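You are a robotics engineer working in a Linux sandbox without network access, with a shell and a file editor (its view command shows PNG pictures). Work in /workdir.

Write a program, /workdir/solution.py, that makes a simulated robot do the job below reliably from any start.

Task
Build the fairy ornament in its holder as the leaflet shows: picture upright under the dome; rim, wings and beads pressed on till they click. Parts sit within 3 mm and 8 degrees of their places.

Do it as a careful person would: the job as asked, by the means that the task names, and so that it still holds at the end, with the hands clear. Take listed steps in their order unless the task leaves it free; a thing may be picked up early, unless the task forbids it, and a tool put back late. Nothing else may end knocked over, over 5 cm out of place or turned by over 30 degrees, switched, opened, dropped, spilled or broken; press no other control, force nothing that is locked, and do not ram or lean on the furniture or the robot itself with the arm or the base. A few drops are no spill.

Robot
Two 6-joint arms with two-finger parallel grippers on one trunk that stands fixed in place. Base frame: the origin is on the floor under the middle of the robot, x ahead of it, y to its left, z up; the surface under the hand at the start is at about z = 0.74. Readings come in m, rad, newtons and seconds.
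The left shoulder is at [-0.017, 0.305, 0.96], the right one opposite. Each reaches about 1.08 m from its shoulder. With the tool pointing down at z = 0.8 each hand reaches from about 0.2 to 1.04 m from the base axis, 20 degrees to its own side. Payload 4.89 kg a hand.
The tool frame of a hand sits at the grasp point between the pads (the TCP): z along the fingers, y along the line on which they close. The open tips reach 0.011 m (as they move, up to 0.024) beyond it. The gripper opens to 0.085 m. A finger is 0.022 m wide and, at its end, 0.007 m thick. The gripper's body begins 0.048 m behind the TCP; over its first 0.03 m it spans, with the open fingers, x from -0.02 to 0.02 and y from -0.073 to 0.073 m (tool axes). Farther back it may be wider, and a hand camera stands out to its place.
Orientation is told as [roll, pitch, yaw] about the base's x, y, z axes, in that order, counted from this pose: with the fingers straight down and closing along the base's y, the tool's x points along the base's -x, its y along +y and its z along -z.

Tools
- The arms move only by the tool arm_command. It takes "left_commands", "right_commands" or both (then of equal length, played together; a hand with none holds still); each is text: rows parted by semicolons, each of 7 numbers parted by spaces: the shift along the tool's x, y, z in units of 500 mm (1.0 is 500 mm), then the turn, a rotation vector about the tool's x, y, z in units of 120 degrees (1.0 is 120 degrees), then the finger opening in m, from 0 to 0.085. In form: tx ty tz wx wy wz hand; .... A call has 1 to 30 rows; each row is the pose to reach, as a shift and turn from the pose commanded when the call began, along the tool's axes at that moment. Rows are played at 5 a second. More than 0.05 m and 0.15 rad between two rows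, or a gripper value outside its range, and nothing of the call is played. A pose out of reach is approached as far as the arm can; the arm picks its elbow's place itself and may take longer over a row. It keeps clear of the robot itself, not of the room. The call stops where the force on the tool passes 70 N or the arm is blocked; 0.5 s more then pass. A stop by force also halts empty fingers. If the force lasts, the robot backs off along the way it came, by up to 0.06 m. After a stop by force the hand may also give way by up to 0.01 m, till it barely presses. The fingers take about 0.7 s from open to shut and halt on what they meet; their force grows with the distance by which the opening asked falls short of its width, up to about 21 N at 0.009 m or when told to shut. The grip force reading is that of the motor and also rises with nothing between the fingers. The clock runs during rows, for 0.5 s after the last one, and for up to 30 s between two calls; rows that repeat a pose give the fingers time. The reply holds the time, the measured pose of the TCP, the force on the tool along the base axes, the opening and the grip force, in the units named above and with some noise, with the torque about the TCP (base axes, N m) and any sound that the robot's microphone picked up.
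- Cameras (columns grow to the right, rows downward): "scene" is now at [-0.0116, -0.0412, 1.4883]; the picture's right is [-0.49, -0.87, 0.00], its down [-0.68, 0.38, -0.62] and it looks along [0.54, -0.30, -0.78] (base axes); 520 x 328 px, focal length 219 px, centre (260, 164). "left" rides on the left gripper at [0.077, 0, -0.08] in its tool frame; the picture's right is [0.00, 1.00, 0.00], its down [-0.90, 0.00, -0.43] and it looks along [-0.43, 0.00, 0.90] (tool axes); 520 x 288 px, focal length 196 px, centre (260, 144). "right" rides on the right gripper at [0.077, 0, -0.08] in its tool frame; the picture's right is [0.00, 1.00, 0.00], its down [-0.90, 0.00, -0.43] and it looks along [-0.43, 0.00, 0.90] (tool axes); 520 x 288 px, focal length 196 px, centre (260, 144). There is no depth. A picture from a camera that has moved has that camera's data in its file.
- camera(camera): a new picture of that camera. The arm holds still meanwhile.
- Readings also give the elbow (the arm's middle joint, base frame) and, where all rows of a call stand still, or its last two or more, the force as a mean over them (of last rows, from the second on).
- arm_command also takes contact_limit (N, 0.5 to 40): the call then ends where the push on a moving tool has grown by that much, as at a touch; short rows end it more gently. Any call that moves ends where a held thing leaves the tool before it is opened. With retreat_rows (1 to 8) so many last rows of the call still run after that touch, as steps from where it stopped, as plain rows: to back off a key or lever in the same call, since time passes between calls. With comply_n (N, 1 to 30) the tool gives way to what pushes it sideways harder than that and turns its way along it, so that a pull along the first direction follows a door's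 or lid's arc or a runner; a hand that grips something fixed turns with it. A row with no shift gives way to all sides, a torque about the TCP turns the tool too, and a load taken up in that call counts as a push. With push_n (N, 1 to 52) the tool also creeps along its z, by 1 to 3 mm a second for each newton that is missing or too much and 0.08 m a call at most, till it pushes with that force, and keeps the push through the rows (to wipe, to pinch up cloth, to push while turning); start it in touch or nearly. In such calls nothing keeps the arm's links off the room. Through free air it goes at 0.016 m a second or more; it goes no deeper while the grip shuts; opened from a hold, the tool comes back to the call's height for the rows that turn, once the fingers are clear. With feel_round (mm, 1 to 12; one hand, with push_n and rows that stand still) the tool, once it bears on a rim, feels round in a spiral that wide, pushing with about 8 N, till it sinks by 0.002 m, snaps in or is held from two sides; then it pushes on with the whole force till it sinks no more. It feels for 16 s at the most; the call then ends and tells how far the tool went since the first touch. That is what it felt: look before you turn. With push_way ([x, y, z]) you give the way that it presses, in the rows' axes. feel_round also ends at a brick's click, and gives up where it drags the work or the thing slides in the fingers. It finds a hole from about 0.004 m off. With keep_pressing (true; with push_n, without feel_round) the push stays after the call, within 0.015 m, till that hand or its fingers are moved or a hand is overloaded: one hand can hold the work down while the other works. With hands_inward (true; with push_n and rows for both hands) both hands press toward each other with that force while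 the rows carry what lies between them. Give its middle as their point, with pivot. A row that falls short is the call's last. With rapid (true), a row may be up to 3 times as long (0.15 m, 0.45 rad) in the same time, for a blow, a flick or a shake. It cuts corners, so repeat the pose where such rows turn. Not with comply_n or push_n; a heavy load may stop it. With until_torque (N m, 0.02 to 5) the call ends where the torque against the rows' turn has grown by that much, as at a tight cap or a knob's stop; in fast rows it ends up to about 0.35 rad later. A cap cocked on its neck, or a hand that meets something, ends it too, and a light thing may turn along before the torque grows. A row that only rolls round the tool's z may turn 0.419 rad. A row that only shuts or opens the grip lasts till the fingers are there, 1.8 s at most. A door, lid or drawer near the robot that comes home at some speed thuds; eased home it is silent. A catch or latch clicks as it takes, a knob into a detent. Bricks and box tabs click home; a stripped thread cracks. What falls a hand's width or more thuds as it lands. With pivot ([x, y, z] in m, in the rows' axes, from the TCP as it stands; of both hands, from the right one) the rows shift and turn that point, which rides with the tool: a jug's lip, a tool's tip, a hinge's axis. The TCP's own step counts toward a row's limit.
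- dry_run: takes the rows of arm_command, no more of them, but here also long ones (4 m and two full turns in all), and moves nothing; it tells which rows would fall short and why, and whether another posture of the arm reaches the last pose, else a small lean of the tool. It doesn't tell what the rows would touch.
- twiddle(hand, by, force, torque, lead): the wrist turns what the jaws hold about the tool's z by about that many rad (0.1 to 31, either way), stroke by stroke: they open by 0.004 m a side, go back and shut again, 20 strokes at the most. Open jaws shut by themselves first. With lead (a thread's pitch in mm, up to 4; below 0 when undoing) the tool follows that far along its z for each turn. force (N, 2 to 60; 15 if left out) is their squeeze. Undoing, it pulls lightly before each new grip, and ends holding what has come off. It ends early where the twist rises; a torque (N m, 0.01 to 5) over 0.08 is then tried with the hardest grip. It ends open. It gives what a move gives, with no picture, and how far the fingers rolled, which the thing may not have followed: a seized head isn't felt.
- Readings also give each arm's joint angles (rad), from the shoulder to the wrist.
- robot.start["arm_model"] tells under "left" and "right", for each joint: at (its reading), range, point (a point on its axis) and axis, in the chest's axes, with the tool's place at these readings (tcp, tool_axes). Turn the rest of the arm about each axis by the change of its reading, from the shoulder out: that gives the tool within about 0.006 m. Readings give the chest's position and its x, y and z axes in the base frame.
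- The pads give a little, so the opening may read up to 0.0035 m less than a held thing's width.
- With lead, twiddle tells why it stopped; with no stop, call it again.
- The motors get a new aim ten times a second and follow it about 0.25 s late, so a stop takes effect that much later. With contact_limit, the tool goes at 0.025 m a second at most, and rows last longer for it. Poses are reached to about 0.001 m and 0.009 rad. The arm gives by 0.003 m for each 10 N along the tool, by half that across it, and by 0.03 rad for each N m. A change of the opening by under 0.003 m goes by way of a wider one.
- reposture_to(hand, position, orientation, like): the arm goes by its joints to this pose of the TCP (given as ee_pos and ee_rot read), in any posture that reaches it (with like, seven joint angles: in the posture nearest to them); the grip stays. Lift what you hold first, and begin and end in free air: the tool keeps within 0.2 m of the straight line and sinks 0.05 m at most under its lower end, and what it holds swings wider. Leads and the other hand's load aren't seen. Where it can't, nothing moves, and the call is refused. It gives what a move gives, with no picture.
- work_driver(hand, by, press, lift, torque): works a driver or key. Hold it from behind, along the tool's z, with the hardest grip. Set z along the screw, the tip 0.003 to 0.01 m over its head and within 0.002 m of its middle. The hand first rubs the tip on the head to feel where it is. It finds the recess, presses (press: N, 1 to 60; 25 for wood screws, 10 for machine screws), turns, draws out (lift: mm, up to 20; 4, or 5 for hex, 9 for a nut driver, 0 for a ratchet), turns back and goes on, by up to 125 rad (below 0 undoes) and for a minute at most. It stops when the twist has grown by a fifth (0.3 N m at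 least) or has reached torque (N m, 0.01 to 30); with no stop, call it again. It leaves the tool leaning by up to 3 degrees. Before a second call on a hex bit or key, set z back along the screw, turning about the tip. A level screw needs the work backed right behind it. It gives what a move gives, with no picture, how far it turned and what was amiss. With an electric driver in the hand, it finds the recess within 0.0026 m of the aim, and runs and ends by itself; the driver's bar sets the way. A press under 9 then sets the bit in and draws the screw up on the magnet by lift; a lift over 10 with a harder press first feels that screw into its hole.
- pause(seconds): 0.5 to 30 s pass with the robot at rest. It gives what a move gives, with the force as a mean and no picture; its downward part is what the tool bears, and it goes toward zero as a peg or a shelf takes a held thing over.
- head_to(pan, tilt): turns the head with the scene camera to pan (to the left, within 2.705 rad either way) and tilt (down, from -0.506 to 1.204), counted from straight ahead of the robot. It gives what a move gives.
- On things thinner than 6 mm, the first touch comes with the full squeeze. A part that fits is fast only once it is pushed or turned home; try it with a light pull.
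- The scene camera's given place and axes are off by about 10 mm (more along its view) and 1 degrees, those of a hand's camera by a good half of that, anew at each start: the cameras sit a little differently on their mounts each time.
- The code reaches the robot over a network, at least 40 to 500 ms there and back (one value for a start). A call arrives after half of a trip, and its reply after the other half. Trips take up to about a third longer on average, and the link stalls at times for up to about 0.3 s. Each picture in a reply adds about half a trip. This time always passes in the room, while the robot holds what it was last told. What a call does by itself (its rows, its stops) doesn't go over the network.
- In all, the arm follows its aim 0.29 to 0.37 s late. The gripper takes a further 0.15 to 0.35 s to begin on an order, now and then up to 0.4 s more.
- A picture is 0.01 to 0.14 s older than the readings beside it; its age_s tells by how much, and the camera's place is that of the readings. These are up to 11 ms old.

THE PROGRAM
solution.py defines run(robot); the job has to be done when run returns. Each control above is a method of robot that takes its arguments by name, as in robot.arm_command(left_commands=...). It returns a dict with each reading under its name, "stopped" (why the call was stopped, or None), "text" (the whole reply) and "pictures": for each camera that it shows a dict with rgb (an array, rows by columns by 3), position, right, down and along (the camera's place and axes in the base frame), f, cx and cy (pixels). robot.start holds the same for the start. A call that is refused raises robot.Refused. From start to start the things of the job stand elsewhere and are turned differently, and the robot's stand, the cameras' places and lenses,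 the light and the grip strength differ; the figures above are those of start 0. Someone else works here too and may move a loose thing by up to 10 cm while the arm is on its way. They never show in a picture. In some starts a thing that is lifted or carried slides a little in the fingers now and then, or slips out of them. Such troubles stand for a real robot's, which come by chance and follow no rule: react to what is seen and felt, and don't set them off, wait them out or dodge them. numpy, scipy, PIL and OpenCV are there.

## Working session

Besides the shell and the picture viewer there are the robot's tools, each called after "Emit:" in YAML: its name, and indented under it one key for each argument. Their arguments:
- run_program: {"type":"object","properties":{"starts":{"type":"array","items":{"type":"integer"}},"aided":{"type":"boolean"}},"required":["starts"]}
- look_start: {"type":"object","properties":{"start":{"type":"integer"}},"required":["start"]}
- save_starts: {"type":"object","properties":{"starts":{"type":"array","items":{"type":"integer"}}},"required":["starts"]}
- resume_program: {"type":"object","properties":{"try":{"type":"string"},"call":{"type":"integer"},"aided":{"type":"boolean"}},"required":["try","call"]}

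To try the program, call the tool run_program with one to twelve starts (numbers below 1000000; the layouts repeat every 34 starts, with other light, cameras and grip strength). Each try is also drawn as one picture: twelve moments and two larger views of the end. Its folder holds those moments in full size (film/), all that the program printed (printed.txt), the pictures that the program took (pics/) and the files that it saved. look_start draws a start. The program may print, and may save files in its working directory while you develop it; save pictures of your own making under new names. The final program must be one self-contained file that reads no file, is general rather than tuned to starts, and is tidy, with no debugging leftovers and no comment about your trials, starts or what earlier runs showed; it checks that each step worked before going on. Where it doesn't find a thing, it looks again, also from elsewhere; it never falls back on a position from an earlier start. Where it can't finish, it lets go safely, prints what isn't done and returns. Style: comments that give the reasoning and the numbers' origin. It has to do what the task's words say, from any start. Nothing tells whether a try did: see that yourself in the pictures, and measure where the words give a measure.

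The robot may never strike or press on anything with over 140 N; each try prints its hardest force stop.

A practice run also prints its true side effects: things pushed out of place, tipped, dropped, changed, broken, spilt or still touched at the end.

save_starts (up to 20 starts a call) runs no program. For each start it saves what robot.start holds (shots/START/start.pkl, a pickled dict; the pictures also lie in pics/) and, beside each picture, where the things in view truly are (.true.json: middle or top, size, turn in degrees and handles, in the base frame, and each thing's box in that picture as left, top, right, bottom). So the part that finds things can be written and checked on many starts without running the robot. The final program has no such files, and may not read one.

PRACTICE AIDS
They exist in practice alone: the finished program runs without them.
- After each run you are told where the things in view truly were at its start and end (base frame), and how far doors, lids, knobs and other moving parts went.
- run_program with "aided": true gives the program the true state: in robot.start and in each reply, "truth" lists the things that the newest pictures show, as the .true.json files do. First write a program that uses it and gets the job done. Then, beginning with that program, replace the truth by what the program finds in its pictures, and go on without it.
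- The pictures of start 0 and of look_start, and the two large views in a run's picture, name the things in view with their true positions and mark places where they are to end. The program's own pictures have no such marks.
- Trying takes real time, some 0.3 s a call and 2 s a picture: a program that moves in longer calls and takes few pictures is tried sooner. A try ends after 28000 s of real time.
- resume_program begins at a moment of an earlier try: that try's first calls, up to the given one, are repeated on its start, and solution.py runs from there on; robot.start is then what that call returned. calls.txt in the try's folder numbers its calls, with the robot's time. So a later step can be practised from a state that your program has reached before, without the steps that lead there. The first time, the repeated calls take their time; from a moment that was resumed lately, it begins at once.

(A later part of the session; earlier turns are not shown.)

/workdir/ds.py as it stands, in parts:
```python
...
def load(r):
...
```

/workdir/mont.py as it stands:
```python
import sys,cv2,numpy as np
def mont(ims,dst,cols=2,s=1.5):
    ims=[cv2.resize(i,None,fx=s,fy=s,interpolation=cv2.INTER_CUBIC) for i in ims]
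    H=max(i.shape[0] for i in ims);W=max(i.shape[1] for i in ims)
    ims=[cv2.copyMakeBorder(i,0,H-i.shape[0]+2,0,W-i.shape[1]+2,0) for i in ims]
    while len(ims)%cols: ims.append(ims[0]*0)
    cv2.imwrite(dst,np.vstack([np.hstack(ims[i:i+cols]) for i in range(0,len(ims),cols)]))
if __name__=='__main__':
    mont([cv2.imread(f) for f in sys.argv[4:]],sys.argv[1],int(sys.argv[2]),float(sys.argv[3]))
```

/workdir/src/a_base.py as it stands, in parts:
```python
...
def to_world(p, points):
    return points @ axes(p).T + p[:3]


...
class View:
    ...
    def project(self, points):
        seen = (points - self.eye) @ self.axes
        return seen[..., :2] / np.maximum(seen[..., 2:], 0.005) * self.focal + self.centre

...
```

View /workdir/start0/pics/000_right.png

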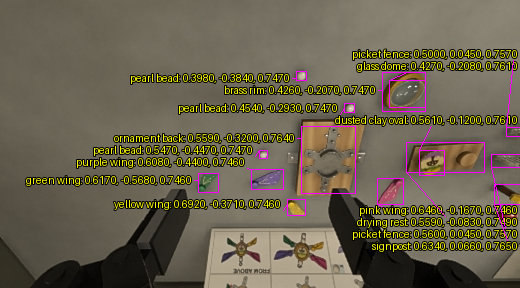

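View /workdir/start0/pics/000_scene.png

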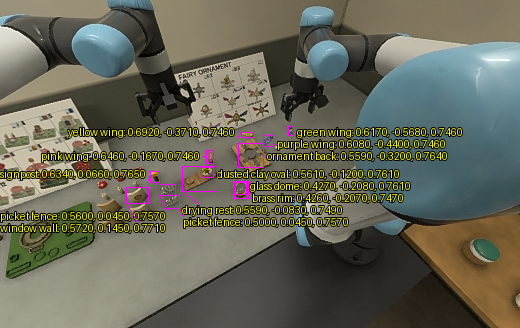

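```bash
cd /workdir && python3 lay.py && cat runs/007_start0/solution.py | head -120 && cat runs/007_start0/printed.txt | head -60
```

```text
[ 0.4675 -0.0792  0.9928  0.3654 -0.5968  0.9945 -0.003  -0.002  -0.002
  0.      0.      0.    ] [ 6.0620e-01  8.0900e-02  1.1005e+00  6.1100e-01 -4.0210e-01  1.0982e+00
  0.0000e+00  1.0000e-03  2.0000e-03  0.0000e+00  0.0000e+00  0.0000e+00]
import numpy as np, cv2, pickle
from scipy.spatial.transform import Rotation as Rot
R0=np.diag([-1.,1.,-1.])
def rpy(r): return Rot.from_euler('xyz',r).as_matrix()@R0
def pose(yaw=0,pitch=0,roll=0): return Rot.from_euler('xyz',[roll,pitch,yaw],degrees=True).as_matrix()@R0
def tip(w): return .011+np.sqrt(.0571**2-(w/2-.0049)**2)-.043-.0005
KEYS=None
class Bot:
    def __init__(s,robot):
        s.r=robot; s.last=robot.start; s.open={h:min(.085,s.last[h+'_gripper_width']) for h in('left','right')}; s.log=[]
        s.cmd={h:s.P(h) for h in('left','right')}
    def P(s,h): return np.array(s.last[h+'_ee_pos']),rpy(s.last[h+'_ee_rot'])
    def show(s,t='',h='right'):
        o=s.last
        ex=[l for l in o['text'].split('\n') if not l.startswith(('t:','left','right_','chest','head','right joints'))]
        print(t,o['t'],(np.array(o[h+'_ee_pos'])*1000).round(1),'err',((s.P(h)[0]-s.cmd[h][0])*1000).round(1),np.degrees(o[h+'_ee_rot']).round(1),'F',o.get(h+'_mean force',o[h+'_wrist_force']),'w',o[h+'_gripper_width'],o[h+'_grip_force'],(o['stopped'] or '')[:0],[e[:230] if 'changed by as' not in e else 'TOUCH' for e in ex])
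    def go(s,h,p,R=None,w=None,step=.04,hold=0,**kw):
        p0,Ra=s.cmd[h]; p=np.array(p,float)
        if R is None: R=Ra
        if w is None: w=s.open[h]
        d=Ra.T@(p-p0); v=Rot.from_matrix(Ra.T@R).as_rotvec()
        n=max(1,int(np.ceil(max(np.linalg.norm(d)/step,np.linalg.norm(v)/.14))))
        if n+hold>30:
            s.go(h,(p+p0)/2,Ra@Rot.from_rotvec(v/2).as_matrix(),w,step,**kw)
            return s.go(h,p,R,w,step,hold,**kw) if not s.last['stopped'] else s.last
        rows=[list(d*k/n/.5)+list(v*k/n/np.radians(120))+[w] for k in list(range(1,n+1))+[n]*hold]
        t='; '.join(' '.join('%.6f'%x for x in r) for r in rows)
        s.last=s.r.arm_command(**{h+'_commands':t},**kw); s.open[h]=w
        s.cmd[h]=(p,R)
        if s.last['stopped'] or 'short' in s.last['text'] or 'push_n' in kw:
            if 'short' in s.last['text']: s.show('   !',h)
            s.cmd[h]=s.P(h)
        return s.last
    def rel(s,h,d,**kw): return s.go(h,s.cmd[h][0]+d,**kw)
    def grip(s,h,w,hold=2): return s.go(h,s.cmd[h][0],None,w,hold=hold)
    def pic(s,c,tag=''):
        o=s.r.camera(camera=c); q=dict(o['pictures'][c]); q['tag']=tag; q['truth']=o.get('truth'); q['cam']=c
        q['read']={k:v for k,v in s.last.items() if k not in('pictures','text')}
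        s.log.append(q); return q
    def save(s): pickle.dump(s.log,open('log.pkl','wb'))
def run(robot):
    b=Bot(robot); h='right'
    try: work(b,robot,h)
    finally: b.save()
def work(b,robot,h):
    H=np.array([.56,-.32])
    def pick(c,z,yaw,w0,w,name):
        p=b.cmd[h][0]; b.go(h,[p[0],p[1],.83])
        b.go(h,[c[0],c[1],.83],pose(yaw),w0)
        b.go(h,[c[0],c[1],z+tip(w)+.01],step=.02); b.go(h,[c[0],c[1],z+tip(w)],step=.004,hold=2)
        b.grip(h,0); b.show(name+' shut'); b.pic(h,name+' shut')
        p,R=b.P(h); off=R.T@(np.r_[c,.74]-p); off[1]=0; print('off',off)
        b.go(h,[c[0],c[1],.83],step=.02)
        return off
    def under(name):
        b.go(h,[.5,-.15,1.0],pose(0))
        Rl=pose(-90,-115)
        b.go('left',[.5,-.12,.93],Rl,hold=2); b.pic('left',name+' under')
        b.go('left',[.5,0,.95],Rl)
    def place(c,off,yaw,name,err):
        R=pose(yaw); t=np.r_[H+c+err,.761]-R@off
        b.go(h,[t[0],t[1],.83],R)
        b.go(h,t+[0,0,.012],step=.02,hold=2)
        for k in range(3):
            e=t+[0,0,.009]-b.P(h)[0]
            if k and np.linalg.norm(e[:2])<.0004: break
            b.rel(h,e,hold=1); print('   servo',((b.P(h)[0]-t)*1000).round(1))
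        b.pic(h,name+' over')
        b.rel(h,[0,0,-.014],step=.001,contact_limit=4); b.show('touch'); print('   at',((b.P(h)[0]-t)*1000).round(1)); b.pic(h,name+' touch')
        if 'snap' not in b.last['text']:
            if b.P(h)[0][2]-t[2]>.003:
                b.go(h,b.cmd[h][0],hold=2,push_n=8,feel_round=3); b.show('feel'); print('   at',((b.P(h)[0]-t)*1000).round(1))
            for k in range(4):
                if 'snap' in b.last['text']: break
                b.rel(h,[0,0,-.0015],step=.0005,hold=2); b.show('press'); print('   at',((b.P(h)[0]-t)*1000).round(1))
        b.grip(h,.022); b.show('open')
        p=b.cmd[h][0]; b.go(h,[p[0],p[1],.81],step=.01); b.pic(h,name+' done')
    o=pick([.6188,-.1571],.744,-136,.03,.016,'pink'); under('pink'); place([.0182,.0425],o,-60,'pink',np.array([0,0]))
    o=pick([.6227,-.4658],.744,-95.6,.03,.016,'purple'); place([.0182,-.0425],o,90,'purple',np.array([.0015,0]))
    o=pick([.677,-.3839],.744,2.5,.03,.016,'yellow'); place([-.0212,.0404],o,90,'yellow',np.array([0,.001]))
    o=pick([.6308,-.582],.744,-6,.03,.016,'green'); place([-.0212,-.0404],o,90,'green',np.array([0,.0025]))
    o=pick([.454,-.293],.7445,90,.03,.016,'bead'); under('bead'); place([.0474,0],o,0,'bead',np.array([0,0]))
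    o=pick([.547,-.447],.7445,90,.03,.016,'bead'); place([-.0474,0],o,0,'bead',np.array([0,.001]))
    o=pick([.398,-.384],.7445,0,.03,.016,'bead'); place([-.0694,0],o,0,'bead',np.array([0.002,0]))
pink shut 164.3 [ 619.3 -158.5  768.4] err [ 0.5 -1.4 -0.1] [ 1.000e-01  0.000e+00 -1.361e+02] F [-0.02, 0.1, 0.09] w 0.0152 21.2  []
off [0.00061102 0.         0.02839723]
   ! 173.0 [498.9 -15.8 997. ] err [ -1.1 104.2  67. ] [-179.9  -84.9   90.7] F [0.1, 0.1, 0.1] w 0.0853 0.1  []
   ! 175.3 [498.8 -15.7 995.4] err [ -1.2 -15.7  45.4] [-180.   -84.9   90.8] F [0.0, 0.5, 0.0] w 0.0853 0.0  []
   servo [ 0.1 -0.2  9.2]
touch 185.5 [ 578.9 -278.1  791.9] err [0. 0. 0.] [  0.    0.3 -60.4] F [0.8, -0.5, 0.2] w 0.0148 20.8  ['TOUCH']
   at [ 0.4 -0.1  2.5]
press 188.5 [ 578.7 -278.5  791.9] err [-0.2 -0.4  1.5] [  0.    0.3 -60.3] F [0.39, 1.34, 2.9] w 0.0148 20.8  []
   at [ 0.2 -0.5  2.5]
press 190.7 [ 578.7 -278.4  791.6] err [-0.2 -0.3  2.7] [ -0.1   0.2 -60.4] F [-0.26, 0.31, 4.78] w 0.0148 20.7  []
   at [ 0.2 -0.4  2.2]
press 192.8 [ 578.7 -278.2  791.4] err [-0.2 -0.1  4. ] [ -0.2   0.1 -60.4] F [-1.46, 0.96, 9.98] w 0.0148 20.5  []
   at [ 0.2 -0.2  2. ]
press 195.0 [ 578.8 -278.2  791.4] err [-0.1 -0.1  5.5] [ -0.3   0.1 -60.5] F [-2.25, 0.98, 12.44] w 0.0148 20.7  []
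   at [ 0.3 -0.2  2. ]
open 197.6 [ 579.2 -277.5  791.5] err [0.3 0.6 5.6] [ -0.3   0.2 -60.5] F [1.22, 2.14, 0.63] w 0.0221 0.0  []
purple shut 210.4 [ 623.  -466.   768.9] err [ 0.3 -0.2  0.4] [  0.1   0.  -95.5] F [0.03, -0.07, 0.21] w 0.0162 20.6  []
off [0.00017026 0.         0.02889967]
   ! 216.8 [ 600.1 -411.1  830.5] err [ 20.4 -48.8   0.5] [-1.000e-01  1.000e-01  1.714e+02] F [0.4, -0.1, -0.3] w 0.0162 20.7  ['right hand out of reach, approached as far as the arm can: row 13 (row 13: joint 6 at its end (1 is at the shoulder); short by 0.007 m and 0.175 rad)']
   ! 218.5 [ 595.  -401.6  823.2] err [ 15.3 -39.3  21.3] [ -0.6   0.3 172. ] F [0.2, 0.3, -0.5] w 0.0162 20.7  ['right hand out of reach, approached as far as the arm can: row 2 (row 2: joint 6 at its end (1 is at the shoulder); short by 0.016 m and 0.017 rad)']
   ! 219.9 [ 590.6 -394.4  816.7] err [ 10.9 -32.1  17.8] [ -0.6   0.3 172.5] F [-0.1, -0.5, 0.0] w 0.0162 21.3  ['right hand out of reach, approached as far as the arm can: row 1 (row 1: joint 6 at its end (1 is at the shoulder); short by 0.013 m and 0.017 rad)']
   servo [ 10.9 -32.1  26.8]
   ! 221.3 [ 587.6 -387.5  812.2] err [  7.9 -25.2  13.3] [ -1.    0.3 173. ] F [-0.4, 0.9, 0.2] w 0.0162 21.2  ['right hand out of reach, approached as far as the arm can: row 1 (row 1: joint 6 at its end (1 is at the shoulder); short by 0.03 m and 0.017 rad)']
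   servo [  7.9 -25.2  22.3]
   ! 222.7 [ 584.8 -380.8  808.4] err [  5.1 -18.5   9.5] [ -1.4   0.4 173.5] F [-0.4, -0.1, -0.6] w 0.0162 20.9  ['right hand out of reach, approached as far as the arm can: row 1 (row 1: joint 6 at its end (1 is at the shoulder); short by 0.021 m and 0.017 rad)']
   servo [  5.1 -18.5  18.5]
touch 227.7 [ 584.4 -380.5  794. ] err [-0.4  0.3 -0.4] [ -1.4   0.4 173.5] F [-0.2, 0.1, -0.3] w 0.0162 20.9  []
   at [  4.7 -18.2   4.1]
feel 237.7 [ 583.6 -380.   786. ] err [0. 0. 0.] [ -1.2  -0.3 173.8] F [-0.27, -1.46, 7.22] w 0.0162 21.0  ['the right tool went since the first touch: [-0.0012, 0.0017, -0.0052]', 'stopped in row 3 (right hand): it sank and bears again, or is held from two sides; the commanded pose is now the measured one']
   at [  3.9 -17.7  -3.9]
press 239.8 [ 583.1 -380.   786. ] err [-0.5  0.   1.5] [ -1.3  -0.4 173.8] F [-0.89, -0.57, 4.58] w 0.0162 21.4  []
   at [  3.4 -17.7  -3.9]
press 242.0 [ 583.2 -380.1  785.9] err [-0.4 -0.1  2.9] [ -1.3  -0.4 173.8] F [-1.48, -0.21, 7.85] w 0.0162 20.7  []
   at [  3.5 -17.8  -4. ]
press 244.3 [ 583.3 -380.1  785.9] err [-0.3 -0.1  4.4] [ -1.3  -0.4 173.8] F [-2.0, -0.38, 10.35] w 0.0162 20.6  []
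   at [  3.6 -17.8  -4. ]
press 246.4 [ 583.5 -380.2  785.8] err [-0.1 -0.2  5.8] [ -1.2  -0.4 173.8] F [-4.74, -2.5, 15.43] w 0.0162 20.7  []
   at [  3.8 -17.9  -4.1]
open 248.8 [ 583.6 -380.6  785.6] err [ 0.  -0.6  5.6] [ -1.2  -0.5 173.8] F [-0.54, -2.03, 0.34] w 0.0217 0.1  []
   ! 254.7 [ 583.1 -380.4  829.9] err [-93.9   3.5  -0.1] [ -1.2  -0.5 173.8] F [0.6, -0.3, -0.1] w 0.0299 0.0  ['right hand out of reach, approached as far as the arm can: row 1 (row 1: joint 6 at its end (1 is at the shoulder); short by 0.004 m and 0.14 rad)']
   ! 257.1 [ 669.6 -385.8  781.3] err [-7.4 -1.9  2.8] [ -1.8  -0.5 174.3] F [-0.1, 0.7, 0.4] w 0.0299 0.0  ['right hand out of reach, approached as far as the arm can: row 6 (row 6: joint 6 at its end (1 is at the shoulder); short by 0.01 m and 0.017 rad)']
yellow shut 261.9 [ 675.6 -384.7  769.9] err [-1.4 -0.8  1.4] [ -1.7  -0.5 174.8] F [0.01, 0.0, 0.34] w 0.0158 20.2  []
off [0.00159093 0.         0.0299011 ]
   ! 266.1 [ 675.1 -385.5  830.7] err [ 136.3 -108.5    0.7] [ -1.8  -0.5 174.8] F [0.4, 0.0, -0.2] w 0.0158 20.8  ['right hand out of reach, approached as far as the arm can: row 1 (row 1: joint 6 at its end (1 is at the shoulder); short by 0.016 m and 0.14 rad)']
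   ! 267.7 [ 660.4 -374.4  828.1] err [121.6 -97.4  25.2] [ -2.2  -0.3 175.3] F [-0.3, 0.6, -0.6] w 0.0158 21.4  ['right hand out of reach, approached as far as the arm can: row 2 (row 2: joint 6 at its end (1 is at the shoulder); short by 0.021 m and 0.017 rad)']
   ! 269.2 [ 645.8 -364.2  824. ] err [107.  -87.2  24.1] [ -2.7  -0.5 175.8] F [-0.1, -0.2, -0.4] w 0.0158 20.6  ['right hand out of reach, approached as far as the arm can: row 1 (row 1: joint 6 at its end (1 is at the shoulder); short by 0.02 m and 0.017 rad)']
   servo [107.  -87.2  33.1]
   ! 270.6 [ 626.4 -351.8  821. ] err [ 87.6 -74.8  21.1] [ -2.9  -0.2 176.6] F [-0.1, -0.3, -0.1] w 0.0158 21.1  ['right hand out of reach, approached as far as the arm can: row 1 (row 1: joint 6 at its end (1 is at the shoulder); short by 0.013 m and 0.017 rad)']
   servo [ 87.6 -74.8  30.1]
   ! 272.0 [ 612.  -342.3  818.1] err [ 73.2 -65.3  18.2] [ -3.4  -0.2 177.2] F [-0.7, 0.1, -0.8] w 0.0158 20.5  ['right hand out of reach, approached as far as the arm can: row 1 (row 1: joint 6 at its end (1 is at the shoulder); short by 0.02 m and 0.017 rad)']
   servo [ 73.2 -65.3  27.2]
touch 276.9 [ 611.6 -340.9  802. ] err [-0.4  1.4 -2.1] [ -3.4  -0.3 177.7] F [-0.7, 0.8, -0.8] w 0.0158 20.6  []
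   at [ 72.8 -63.9  11.1]
   ! 296.0 [ 611.7 -339.8  789.1] err [ -0.3   2.5 -15. ] [ -3.5  -0.6 179.6] F [-1.71, -1.8, 7.51] w 0.0148 20.8  ['right hand out of reach, approached as far as the arm can: row 3 (row 3: joint 6 at its end (1 is at the shoulder); short by 0.0 m and 0.0 rad)', 'the right tool went since the first touch: [0.0013, 0.0009, -0.0026]']
feel 296.0 [ 611.7 -339.8  789.1] err [0. 0. 0.] [ -3.5  -0.6 179.6] F [-1.71, -1.8, 7.51] w 0.0148 20.8  ['right hand out of reach, approached as far as the arm can: row 3 (row 3: joint 6 at its end (1 is at the shoulder); short by 0.0 m and 0.0 rad)', 'the right tool went since the first touch: [0.0013, 0.0009, -0.0026]']
   at [ 72.9 -62.8  -1.8]
press 298.1 [ 613.  -339.3  789.3] err [1.3 0.5 1.7] [ -3.3  -0.2 178.4] F [-5.95, -1.24, 11.53] w 0.0148 20.7  []
   at [ 74.2 -62.3  -1.6]
press 300.3 [ 613.4 -339.7  788.8] err [1.7 0.1 2.7] [-3.500e+00  1.000e-01  1.784e+02] F [-4.3, -1.01, 14.32] w 0.0152 21.0  []
   at [ 74.6 -62.7  -2.1]
```

View /workdir/v/a.png

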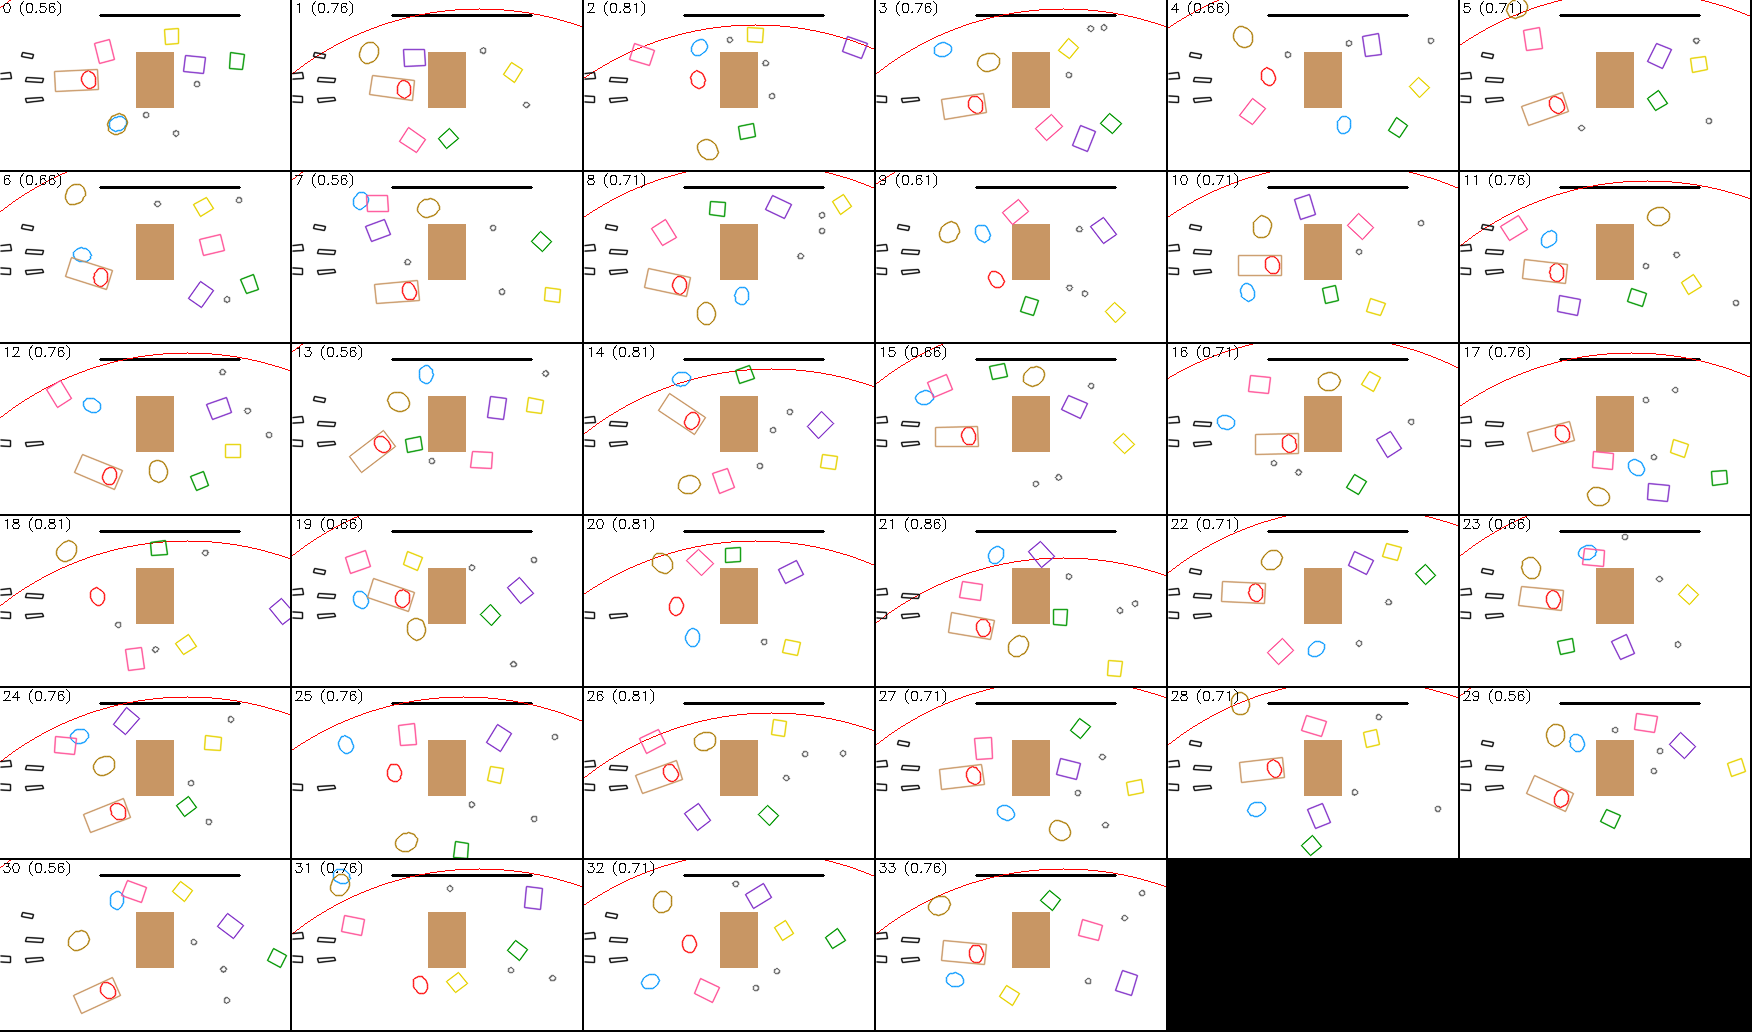

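```bash
cd /workdir && cat > t11.py <<'E'
from ds import *
V,h=load('runs/009_start39'); U=[v for v in V if v.tag=='holder']
mont([U[k].rgb[...,::-1] for k in (4,2)],'v/a.png',2,1.7)
E
python3 t11.py; cat runs/006_start0/solution.py | sed -n 38,90p; cat runs/006_start0/printed.txt | cut -c1-200 | head -50
```

```text
        s.log.append(q); return q
    def save(s): pickle.dump(s.log,open('log.pkl','wb'))
def run(robot):
    b=Bot(robot); h='right'
    try: work(b,robot,h)
    finally: b.save()
def work(b,robot,h):
    b.go('left',[.45,.15,1.05],pose())
    for w in(.085,.06,.044,.016,0):
        b.go(h,[.45,-.52,.74+tip(w)+.008],pose(),w,hold=3); b.show('above')
        b.rel(h,[0,0,-.012],step=.001,contact_limit=3); b.show('touch %.3f tip %.4f'%(w,tip(w)))
        b.rel(h,[0,0,.02]); b.pic(h,'fingers')
    H=np.array([.56,-.32])
    def pick(c,z,yaw,w0,w,name):
        p=b.cmd[h][0]; b.go(h,[p[0],p[1],.83])
        b.go(h,[c[0],c[1],.83],pose(yaw),w0)
        b.go(h,[c[0],c[1],z+tip(w)+.01],step=.02); b.go(h,[c[0],c[1],z+tip(w)],step=.004,hold=2); b.show(name+' at')
        b.grip(h,0); b.show('shut'); b.pic(h,name+' shut')
        b.go(h,[c[0],c[1],.83],step=.02); b.show('lifted')
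    def under(name):
        b.go(h,[.5,-.15,1.0],pose(0))
        Rl=pose(-90,-95)
        b.go('left',[.5,-.09,.99],Rl,hold=2); b.show('left','left'); b.pic('left',name+' under')
        b.go('left',[.5,0,1.0],Rl)
    def place(c,z,yaw,w,name,wo):
        b.go(h,[c[0],c[1],.83],pose(yaw))
        b.go(h,[c[0],c[1],z+tip(w)+.018],step=.02,hold=2); b.show(name+' over'); b.pic(h,name+' over')
        b.go(h,[c[0],c[1],z+tip(w)-.003],step=.001,contact_limit=4); b.show('touch exp %.1f'%((z+tip(w))*1000)); b.pic(h,name+' touch')
        if wo is None: return
        b.grip(h,wo); b.show('open')
        b.go(h,[c[0],c[1],.82],step=.01); b.pic(h,name+' done')
    pick([.5608,-.1197],.7592,15,.06,.042,'oval'); place(H,.7622,0,.042,'oval',.05)
    pick([.4265,-.208],.7562,-69,.06,.042,'dome'); place(H,.7682,0,.042,'dome',.05)
    pick([.4258,-.2075],.744,-33,.075,.055,'rim'); under('rim'); place(H,.765,0,.055,'rim',None)
    for k in range(8):
        b.rel(h,[0,0,-.0015],step=.0005,hold=2); b.show('press')
    b.grip(h,.066); b.show('open'); b.go(h,[H[0],H[1],.82],step=.01); b.pic(h,'rim done')
above 5.6 [ 451.7 -520.9  758.5] err [ 1.7 -0.9  0.3] [0. 0. 0.] F [0.36, -0.45, -0.53] w 0.0849 0.1 None []
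   ! 9.0 [ 450.  -519.9  750.8] err [0.  0.1 4.6] [0. 0. 0.] F [-0.2, -0.2, 0.6] w 0.0849 0.0 stopped in row 12 (right hand): the force on the tool changed by as much as was asked; the commanded pose 
touch 0.085 tip 0.0102 9.0 [ 450.  -519.9  750.8] err [0. 0. 0.] [0. 0. 0.] F [-0.2, -0.2, 0.6] w 0.0849 0.0 stopped in row 12 (right hand): the force on the tool changed by as much as was asked; the 
above 13.1 [ 450.4 -520.1  766.4] err [ 0.4 -0.1 -0.1] [0. 0. 0.] F [0.06, -0.04, 0.29] w 0.0604 0.0 None []
   ! 16.2 [ 450.6 -519.7  758.8] err [0.6 0.3 4.3] [0. 0. 0.] F [-0.3, -0.2, 0.9] w 0.0604 0.1 stopped in row 11 (right hand): the force on the tool changed by as much as was asked; the commanded pose
touch 0.060 tip 0.0185 16.2 [ 450.6 -519.7  758.8] err [0. 0. 0.] [0. 0. 0.] F [-0.3, -0.2, 0.9] w 0.0604 0.1 stopped in row 11 (right hand): the force on the tool changed by as much as was asked; the
above 20.3 [ 450.2 -519.2  769.9] err [0.2 0.8 0.2] [0. 0. 0.] F [0.11, 0.04, -0.14] w 0.0444 0.1 None []
   ! 23.6 [ 449.5 -520.4  762. ] err [-0.5 -0.4  4.3] [0. 0. 0.] F [0.9, -0.3, 1.7] w 0.0444 0.0 stopped in row 11 (right hand): the force on the tool changed by as much as was asked; the commanded po
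touch 0.044 tip 0.0217 23.6 [ 449.5 -520.4  762. ] err [0. 0. 0.] [0. 0. 0.] F [0.9, -0.3, 1.7] w 0.0444 0.0 stopped in row 11 (right hand): the force on the tool changed by as much as was asked; the 
above 27.7 [ 449.  -519.8  770.9] err [-1.   0.2 -1.3] [0. 0. 0.] F [0.37, -0.27, 0.12] w 0.0163 0.1 None []
   ! 30.8 [ 450.  -519.6  764.4] err [0.  0.4 4.2] [0. 0. 0.] F [0.7, 0.5, -0.2] w 0.0163 0.1 stopped in row 11 (right hand): the force on the tool changed by as much as was asked; the commanded pose 
touch 0.016 tip 0.0242 30.8 [ 450.  -519.6  764.4] err [0. 0. 0.] [0. 0. 0.] F [0.7, 0.5, -0.2] w 0.0163 0.1 stopped in row 11 (right hand): the force on the tool changed by as much as was asked; the 
above 34.9 [ 449.2 -519.1  771.9] err [-0.8  0.9 -0.2] [0. 0. 0.] F [-0.28, 0.19, -0.2] w 0.0 15.4 None []
   ! 38.2 [ 449.6 -520.3  764. ] err [-0.4 -0.3  3.9] [0. 0. 0.] F [0.3, 0.4, 0.7] w 0.0 15.2 stopped in row 11 (right hand): the force on the tool changed by as much as was asked; the commanded pose 
touch 0.000 tip 0.0241 38.2 [ 449.6 -520.3  764. ] err [0. 0. 0.] [0. 0. 0.] F [0.3, 0.4, 0.7] w 0.0 15.2 stopped in row 11 (right hand): the force on the tool changed by as much as was asked; the com
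oval at 49.4 [ 561.8 -119.7  781.8] err [1.  0.  0.6] [ 0.  -0.2 15. ] F [0.09, 0.01, 0.04] w 0.0599 0.0 None []
shut 51.8 [ 561.8 -119.7  781.9] err [1.  0.  0.7] [ 0.  -0.1 15. ] F [0.11, -0.16, 0.07] w 0.0419 20.8 None []
lifted 54.3 [ 562.3 -120.9  830.7] err [ 1.5 -1.2  0.7] [ 0.  -0.1 15. ] F [-0.4, -1.1, 0.3] w 0.0419 21.2 None []
oval over 58.8 [ 561.5 -320.6  800.6] err [ 1.5 -0.6 -1.6] [0.2 0.1 0.2] F [0.19, 0.41, -0.27] w 0.0419 20.7 None []
   ! 65.1 [ 560.6 -320.5  784.6] err [ 0.6 -0.5  3.4] [0.2 0.1 0.2] F [-0.4, 0.1, 0.4] w 0.0419 20.8 stopped in row 22 (right hand): the force on the tool changed by as much as was asked; the commande
touch exp 784.2 65.1 [ 560.6 -320.5  784.6] err [0. 0. 0.] [0.2 0.1 0.2] F [-0.4, 0.1, 0.4] w 0.0419 20.8 stopped in row 22 (right hand): the force on the tool changed by as much as was asked; the com
open 68.0 [ 561.1 -320.8  784.9] err [ 0.5 -0.3  0.3] [0.2 0.1 0.2] F [0.06, 0.09, -0.21] w 0.0498 0.2 None []
dome at 78.8 [ 427.  -206.2  777.7] err [ 0.5  1.8 -0.5] [ -0.1  -0.3 -69. ] F [-0.07, 0.31, 0.08] w 0.0607 0.1 None []
shut 82.0 [ 427.  -206.2  777.9] err [ 0.5  1.8 -0.3] [ -0.1  -0.3 -69. ] F [-0.12, -0.01, -0.01] w 0.0421 20.7 None []
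lifted 84.5 [ 426.4 -207.6  828.5] err [-0.1  0.4 -1.5] [ -0.1  -0.3 -69. ] F [0.9, -0.3, -0.5] w 0.0421 21.4 None []
dome over 89.4 [ 559.7 -321.1  808.2] err [-0.3 -1.1  0. ] [-0.4 -0.2 -0.5] F [-0.04, -0.32, -0.56] w 0.0421 21.1 None []
   ! 95.5 [ 559.8 -319.9  790.3] err [-0.2  0.1  3.1] [-0.4 -0.2 -0.5] F [0.8, -0.4, 1.0] w 0.0421 20.1 stopped in row 22 (right hand): the force on the tool changed by as much as was asked; the comma
touch exp 790.2 95.5 [ 559.8 -319.9  790.3] err [0. 0. 0.] [-0.4 -0.2 -0.5] F [0.8, -0.4, 1.0] w 0.0421 20.1 stopped in row 22 (right hand): the force on the tool changed by as much as was asked; the 
open 98.4 [ 559.7 -319.9  790.3] err [-0.1  0.   0. ] [-0.4 -0.2  0. ] F [-0.05, 0.05, 0.16] w 0.0495 0.1 None []
rim at 108.5 [ 425.4 -207.   765.3] err [-0.4  0.5  1.7] [  0.1   0.2 -32.5] F [0.34, 0.02, -0.01] w 0.0755 0.0 None []
shut 111.4 [ 425.3 -207.   765.3] err [-0.5  0.5  1.7] [  0.    0.2 -32.5] F [-0.11, -0.17, 0.13] w 0.055 21.0 None []
lifted 114.1 [ 425.1 -206.9  831.5] err [-0.7  0.6  1.5] [  0.1   0.2 -32.5] F [-0.1, 0.2, -0.9] w 0.055 20.4 None []
left 121.1 [498.1 -91.2 988.8] err [-1.9 -1.2 -1.2] [-179.7  -85.2   89.9] F [-0.66, -0.53, 0.51] w 0.0853 0.1 None []
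rim over 128.2 [ 559.1 -319.7  803.6] err [-0.9  0.3  1. ] [0.2 0.  0.2] F [0.36, 0.13, -0.93] w 0.055 20.5 None []
   ! 134.1 [ 559.7 -319.9  786.3] err [-0.3  0.1  4.7] [0.1 0.  0.2] F [-0.6, 0.0, 0.0] w 0.055 20.6 stopped in row 20 (right hand): the force on the tool changed by as much as was asked; the commande
touch exp 784.6 134.1 [ 559.7 -319.9  786.3] err [0. 0. 0.] [0.1 0.  0.2] F [-0.6, 0.0, 0.0] w 0.055 20.6 stopped in row 20 (right hand): the force on the tool changed by as much as was asked; the com
press 136.9 [ 559.7 -319.9  786.3] err [0.  0.  1.5] [0.1 0.  0.2] F [-0.3, 0.06, -0.09] w 0.055 20.9 None []
press 139.1 [ 559.7 -319.9  786.2] err [0.  0.  2.9] [0.1 0.  0.2] F [-0.98, -0.21, 5.05] w 0.055 21.1 None []
press 141.2 [ 559.8 -319.9  785.9] err [0.1 0.  4.1] [0.2 0.  0.2] F [-2.11, -0.19, 9.2] w 0.055 21.0 None []
press 143.5 [ 560.1 -319.9  785. ] err [0.4 0.  4.7] [0.2 0.  0.2] F [-2.22, -0.6, 9.55] w 0.055 21.1 None []
press 145.7 [ 560.8 -320.   783.1] err [ 1.1 -0.1  4.3] [0.2 0.1 0.2] F [-2.91, 1.19, 8.81] w 0.055 21.1 None []
press 147.9 [ 560.9 -320.   782.1] err [ 1.2 -0.1  4.8] [0.2 0.  0.2] F [-1.51, -0.01, 9.54] w 0.055 20.8 None []
press 150.1 [ 561.1 -319.8  781.1] err [1.4 0.1 5.3] [ 0.  -0.2  0.2] F [-1.04, -1.44, 12.03] w 0.055 21.1 None []
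press 152.2 [ 561.1 -319.8  781.1] err [1.4 0.1 6.8] [ 0.  -0.2  0.2] F [-1.32, -0.92, 14.62] w 0.055 20.2 None []
open 154.8 [ 561.  -319.8  781.1] err [1.3 0.1 6.8] [ 0.  -0.2  0.2] F [0.06, 0.1, 0.22] w 0.066 0.0 None []
```

View /workdir/v/a.png

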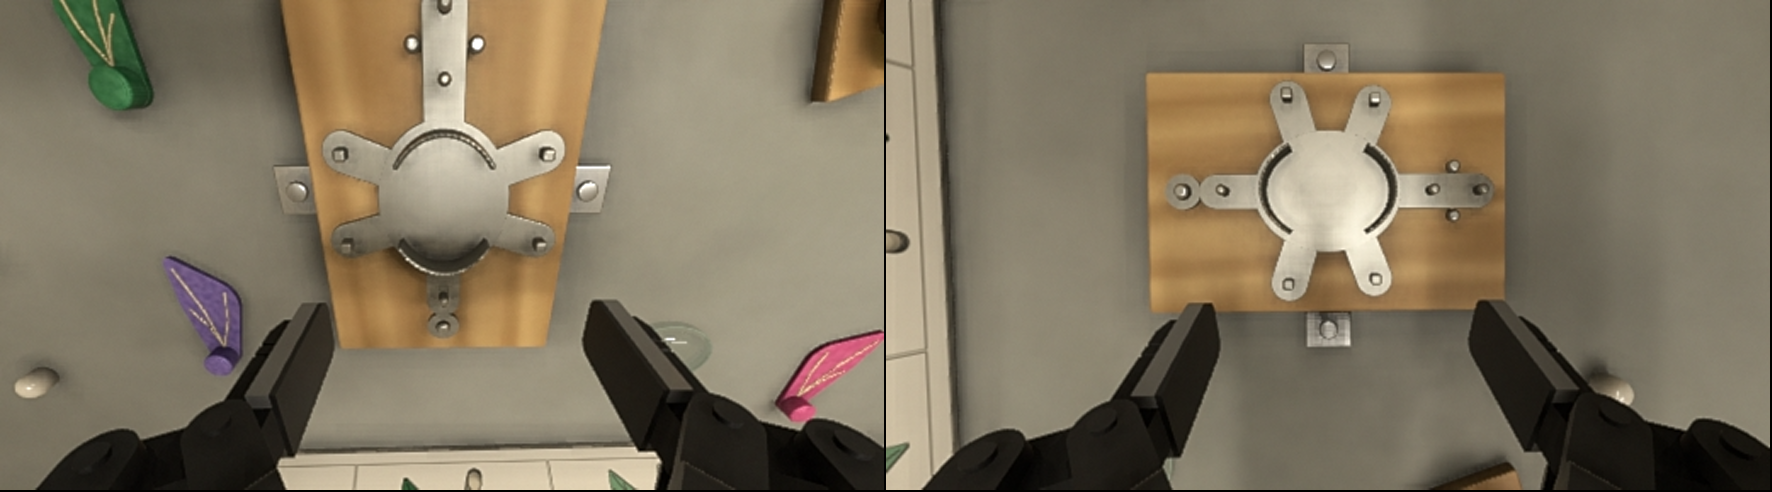

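```bash
cd /workdir && cat > t11.py <<'E'
from ds import *
V,h=load('runs/009_start39'); U=[v for v in V if v.tag=='holder']
ims=[]
for k in (0,1,2,3,5,6):
    v=U[k]; m=v.project(to_world(h,np.array([-.058,0,.003]))).round().astype(int); s=36
    im=cv2.resize(cv2.copyMakeBorder(v.rgb[...,::-1],200,200,200,200,0)[m[1]+200-s:m[1]+200+s,m[0]+200-s:m[0]+200+s],(432,432),interpolation=cv2.INTER_CUBIC)
    for z,c in((0,(0,0,255)),(.003,(0,255,0)),(.006,(255,0,0)),(.009,(255,0,255))):
        for xy in((-.058,.0117),(-.058,-.0117),(-.0474,0),(-.0694,0)):
            q=((v.project(to_world(h,np.r_[xy,z]))-m+s+.5)*6).astype(int); cv2.circle(im,tuple(map(int,q)),2,c,-1)
    ims.append(im)
mont(ims,'v/a.png',3,1)
E
python3 t11.py
```

```text
(no output)
```

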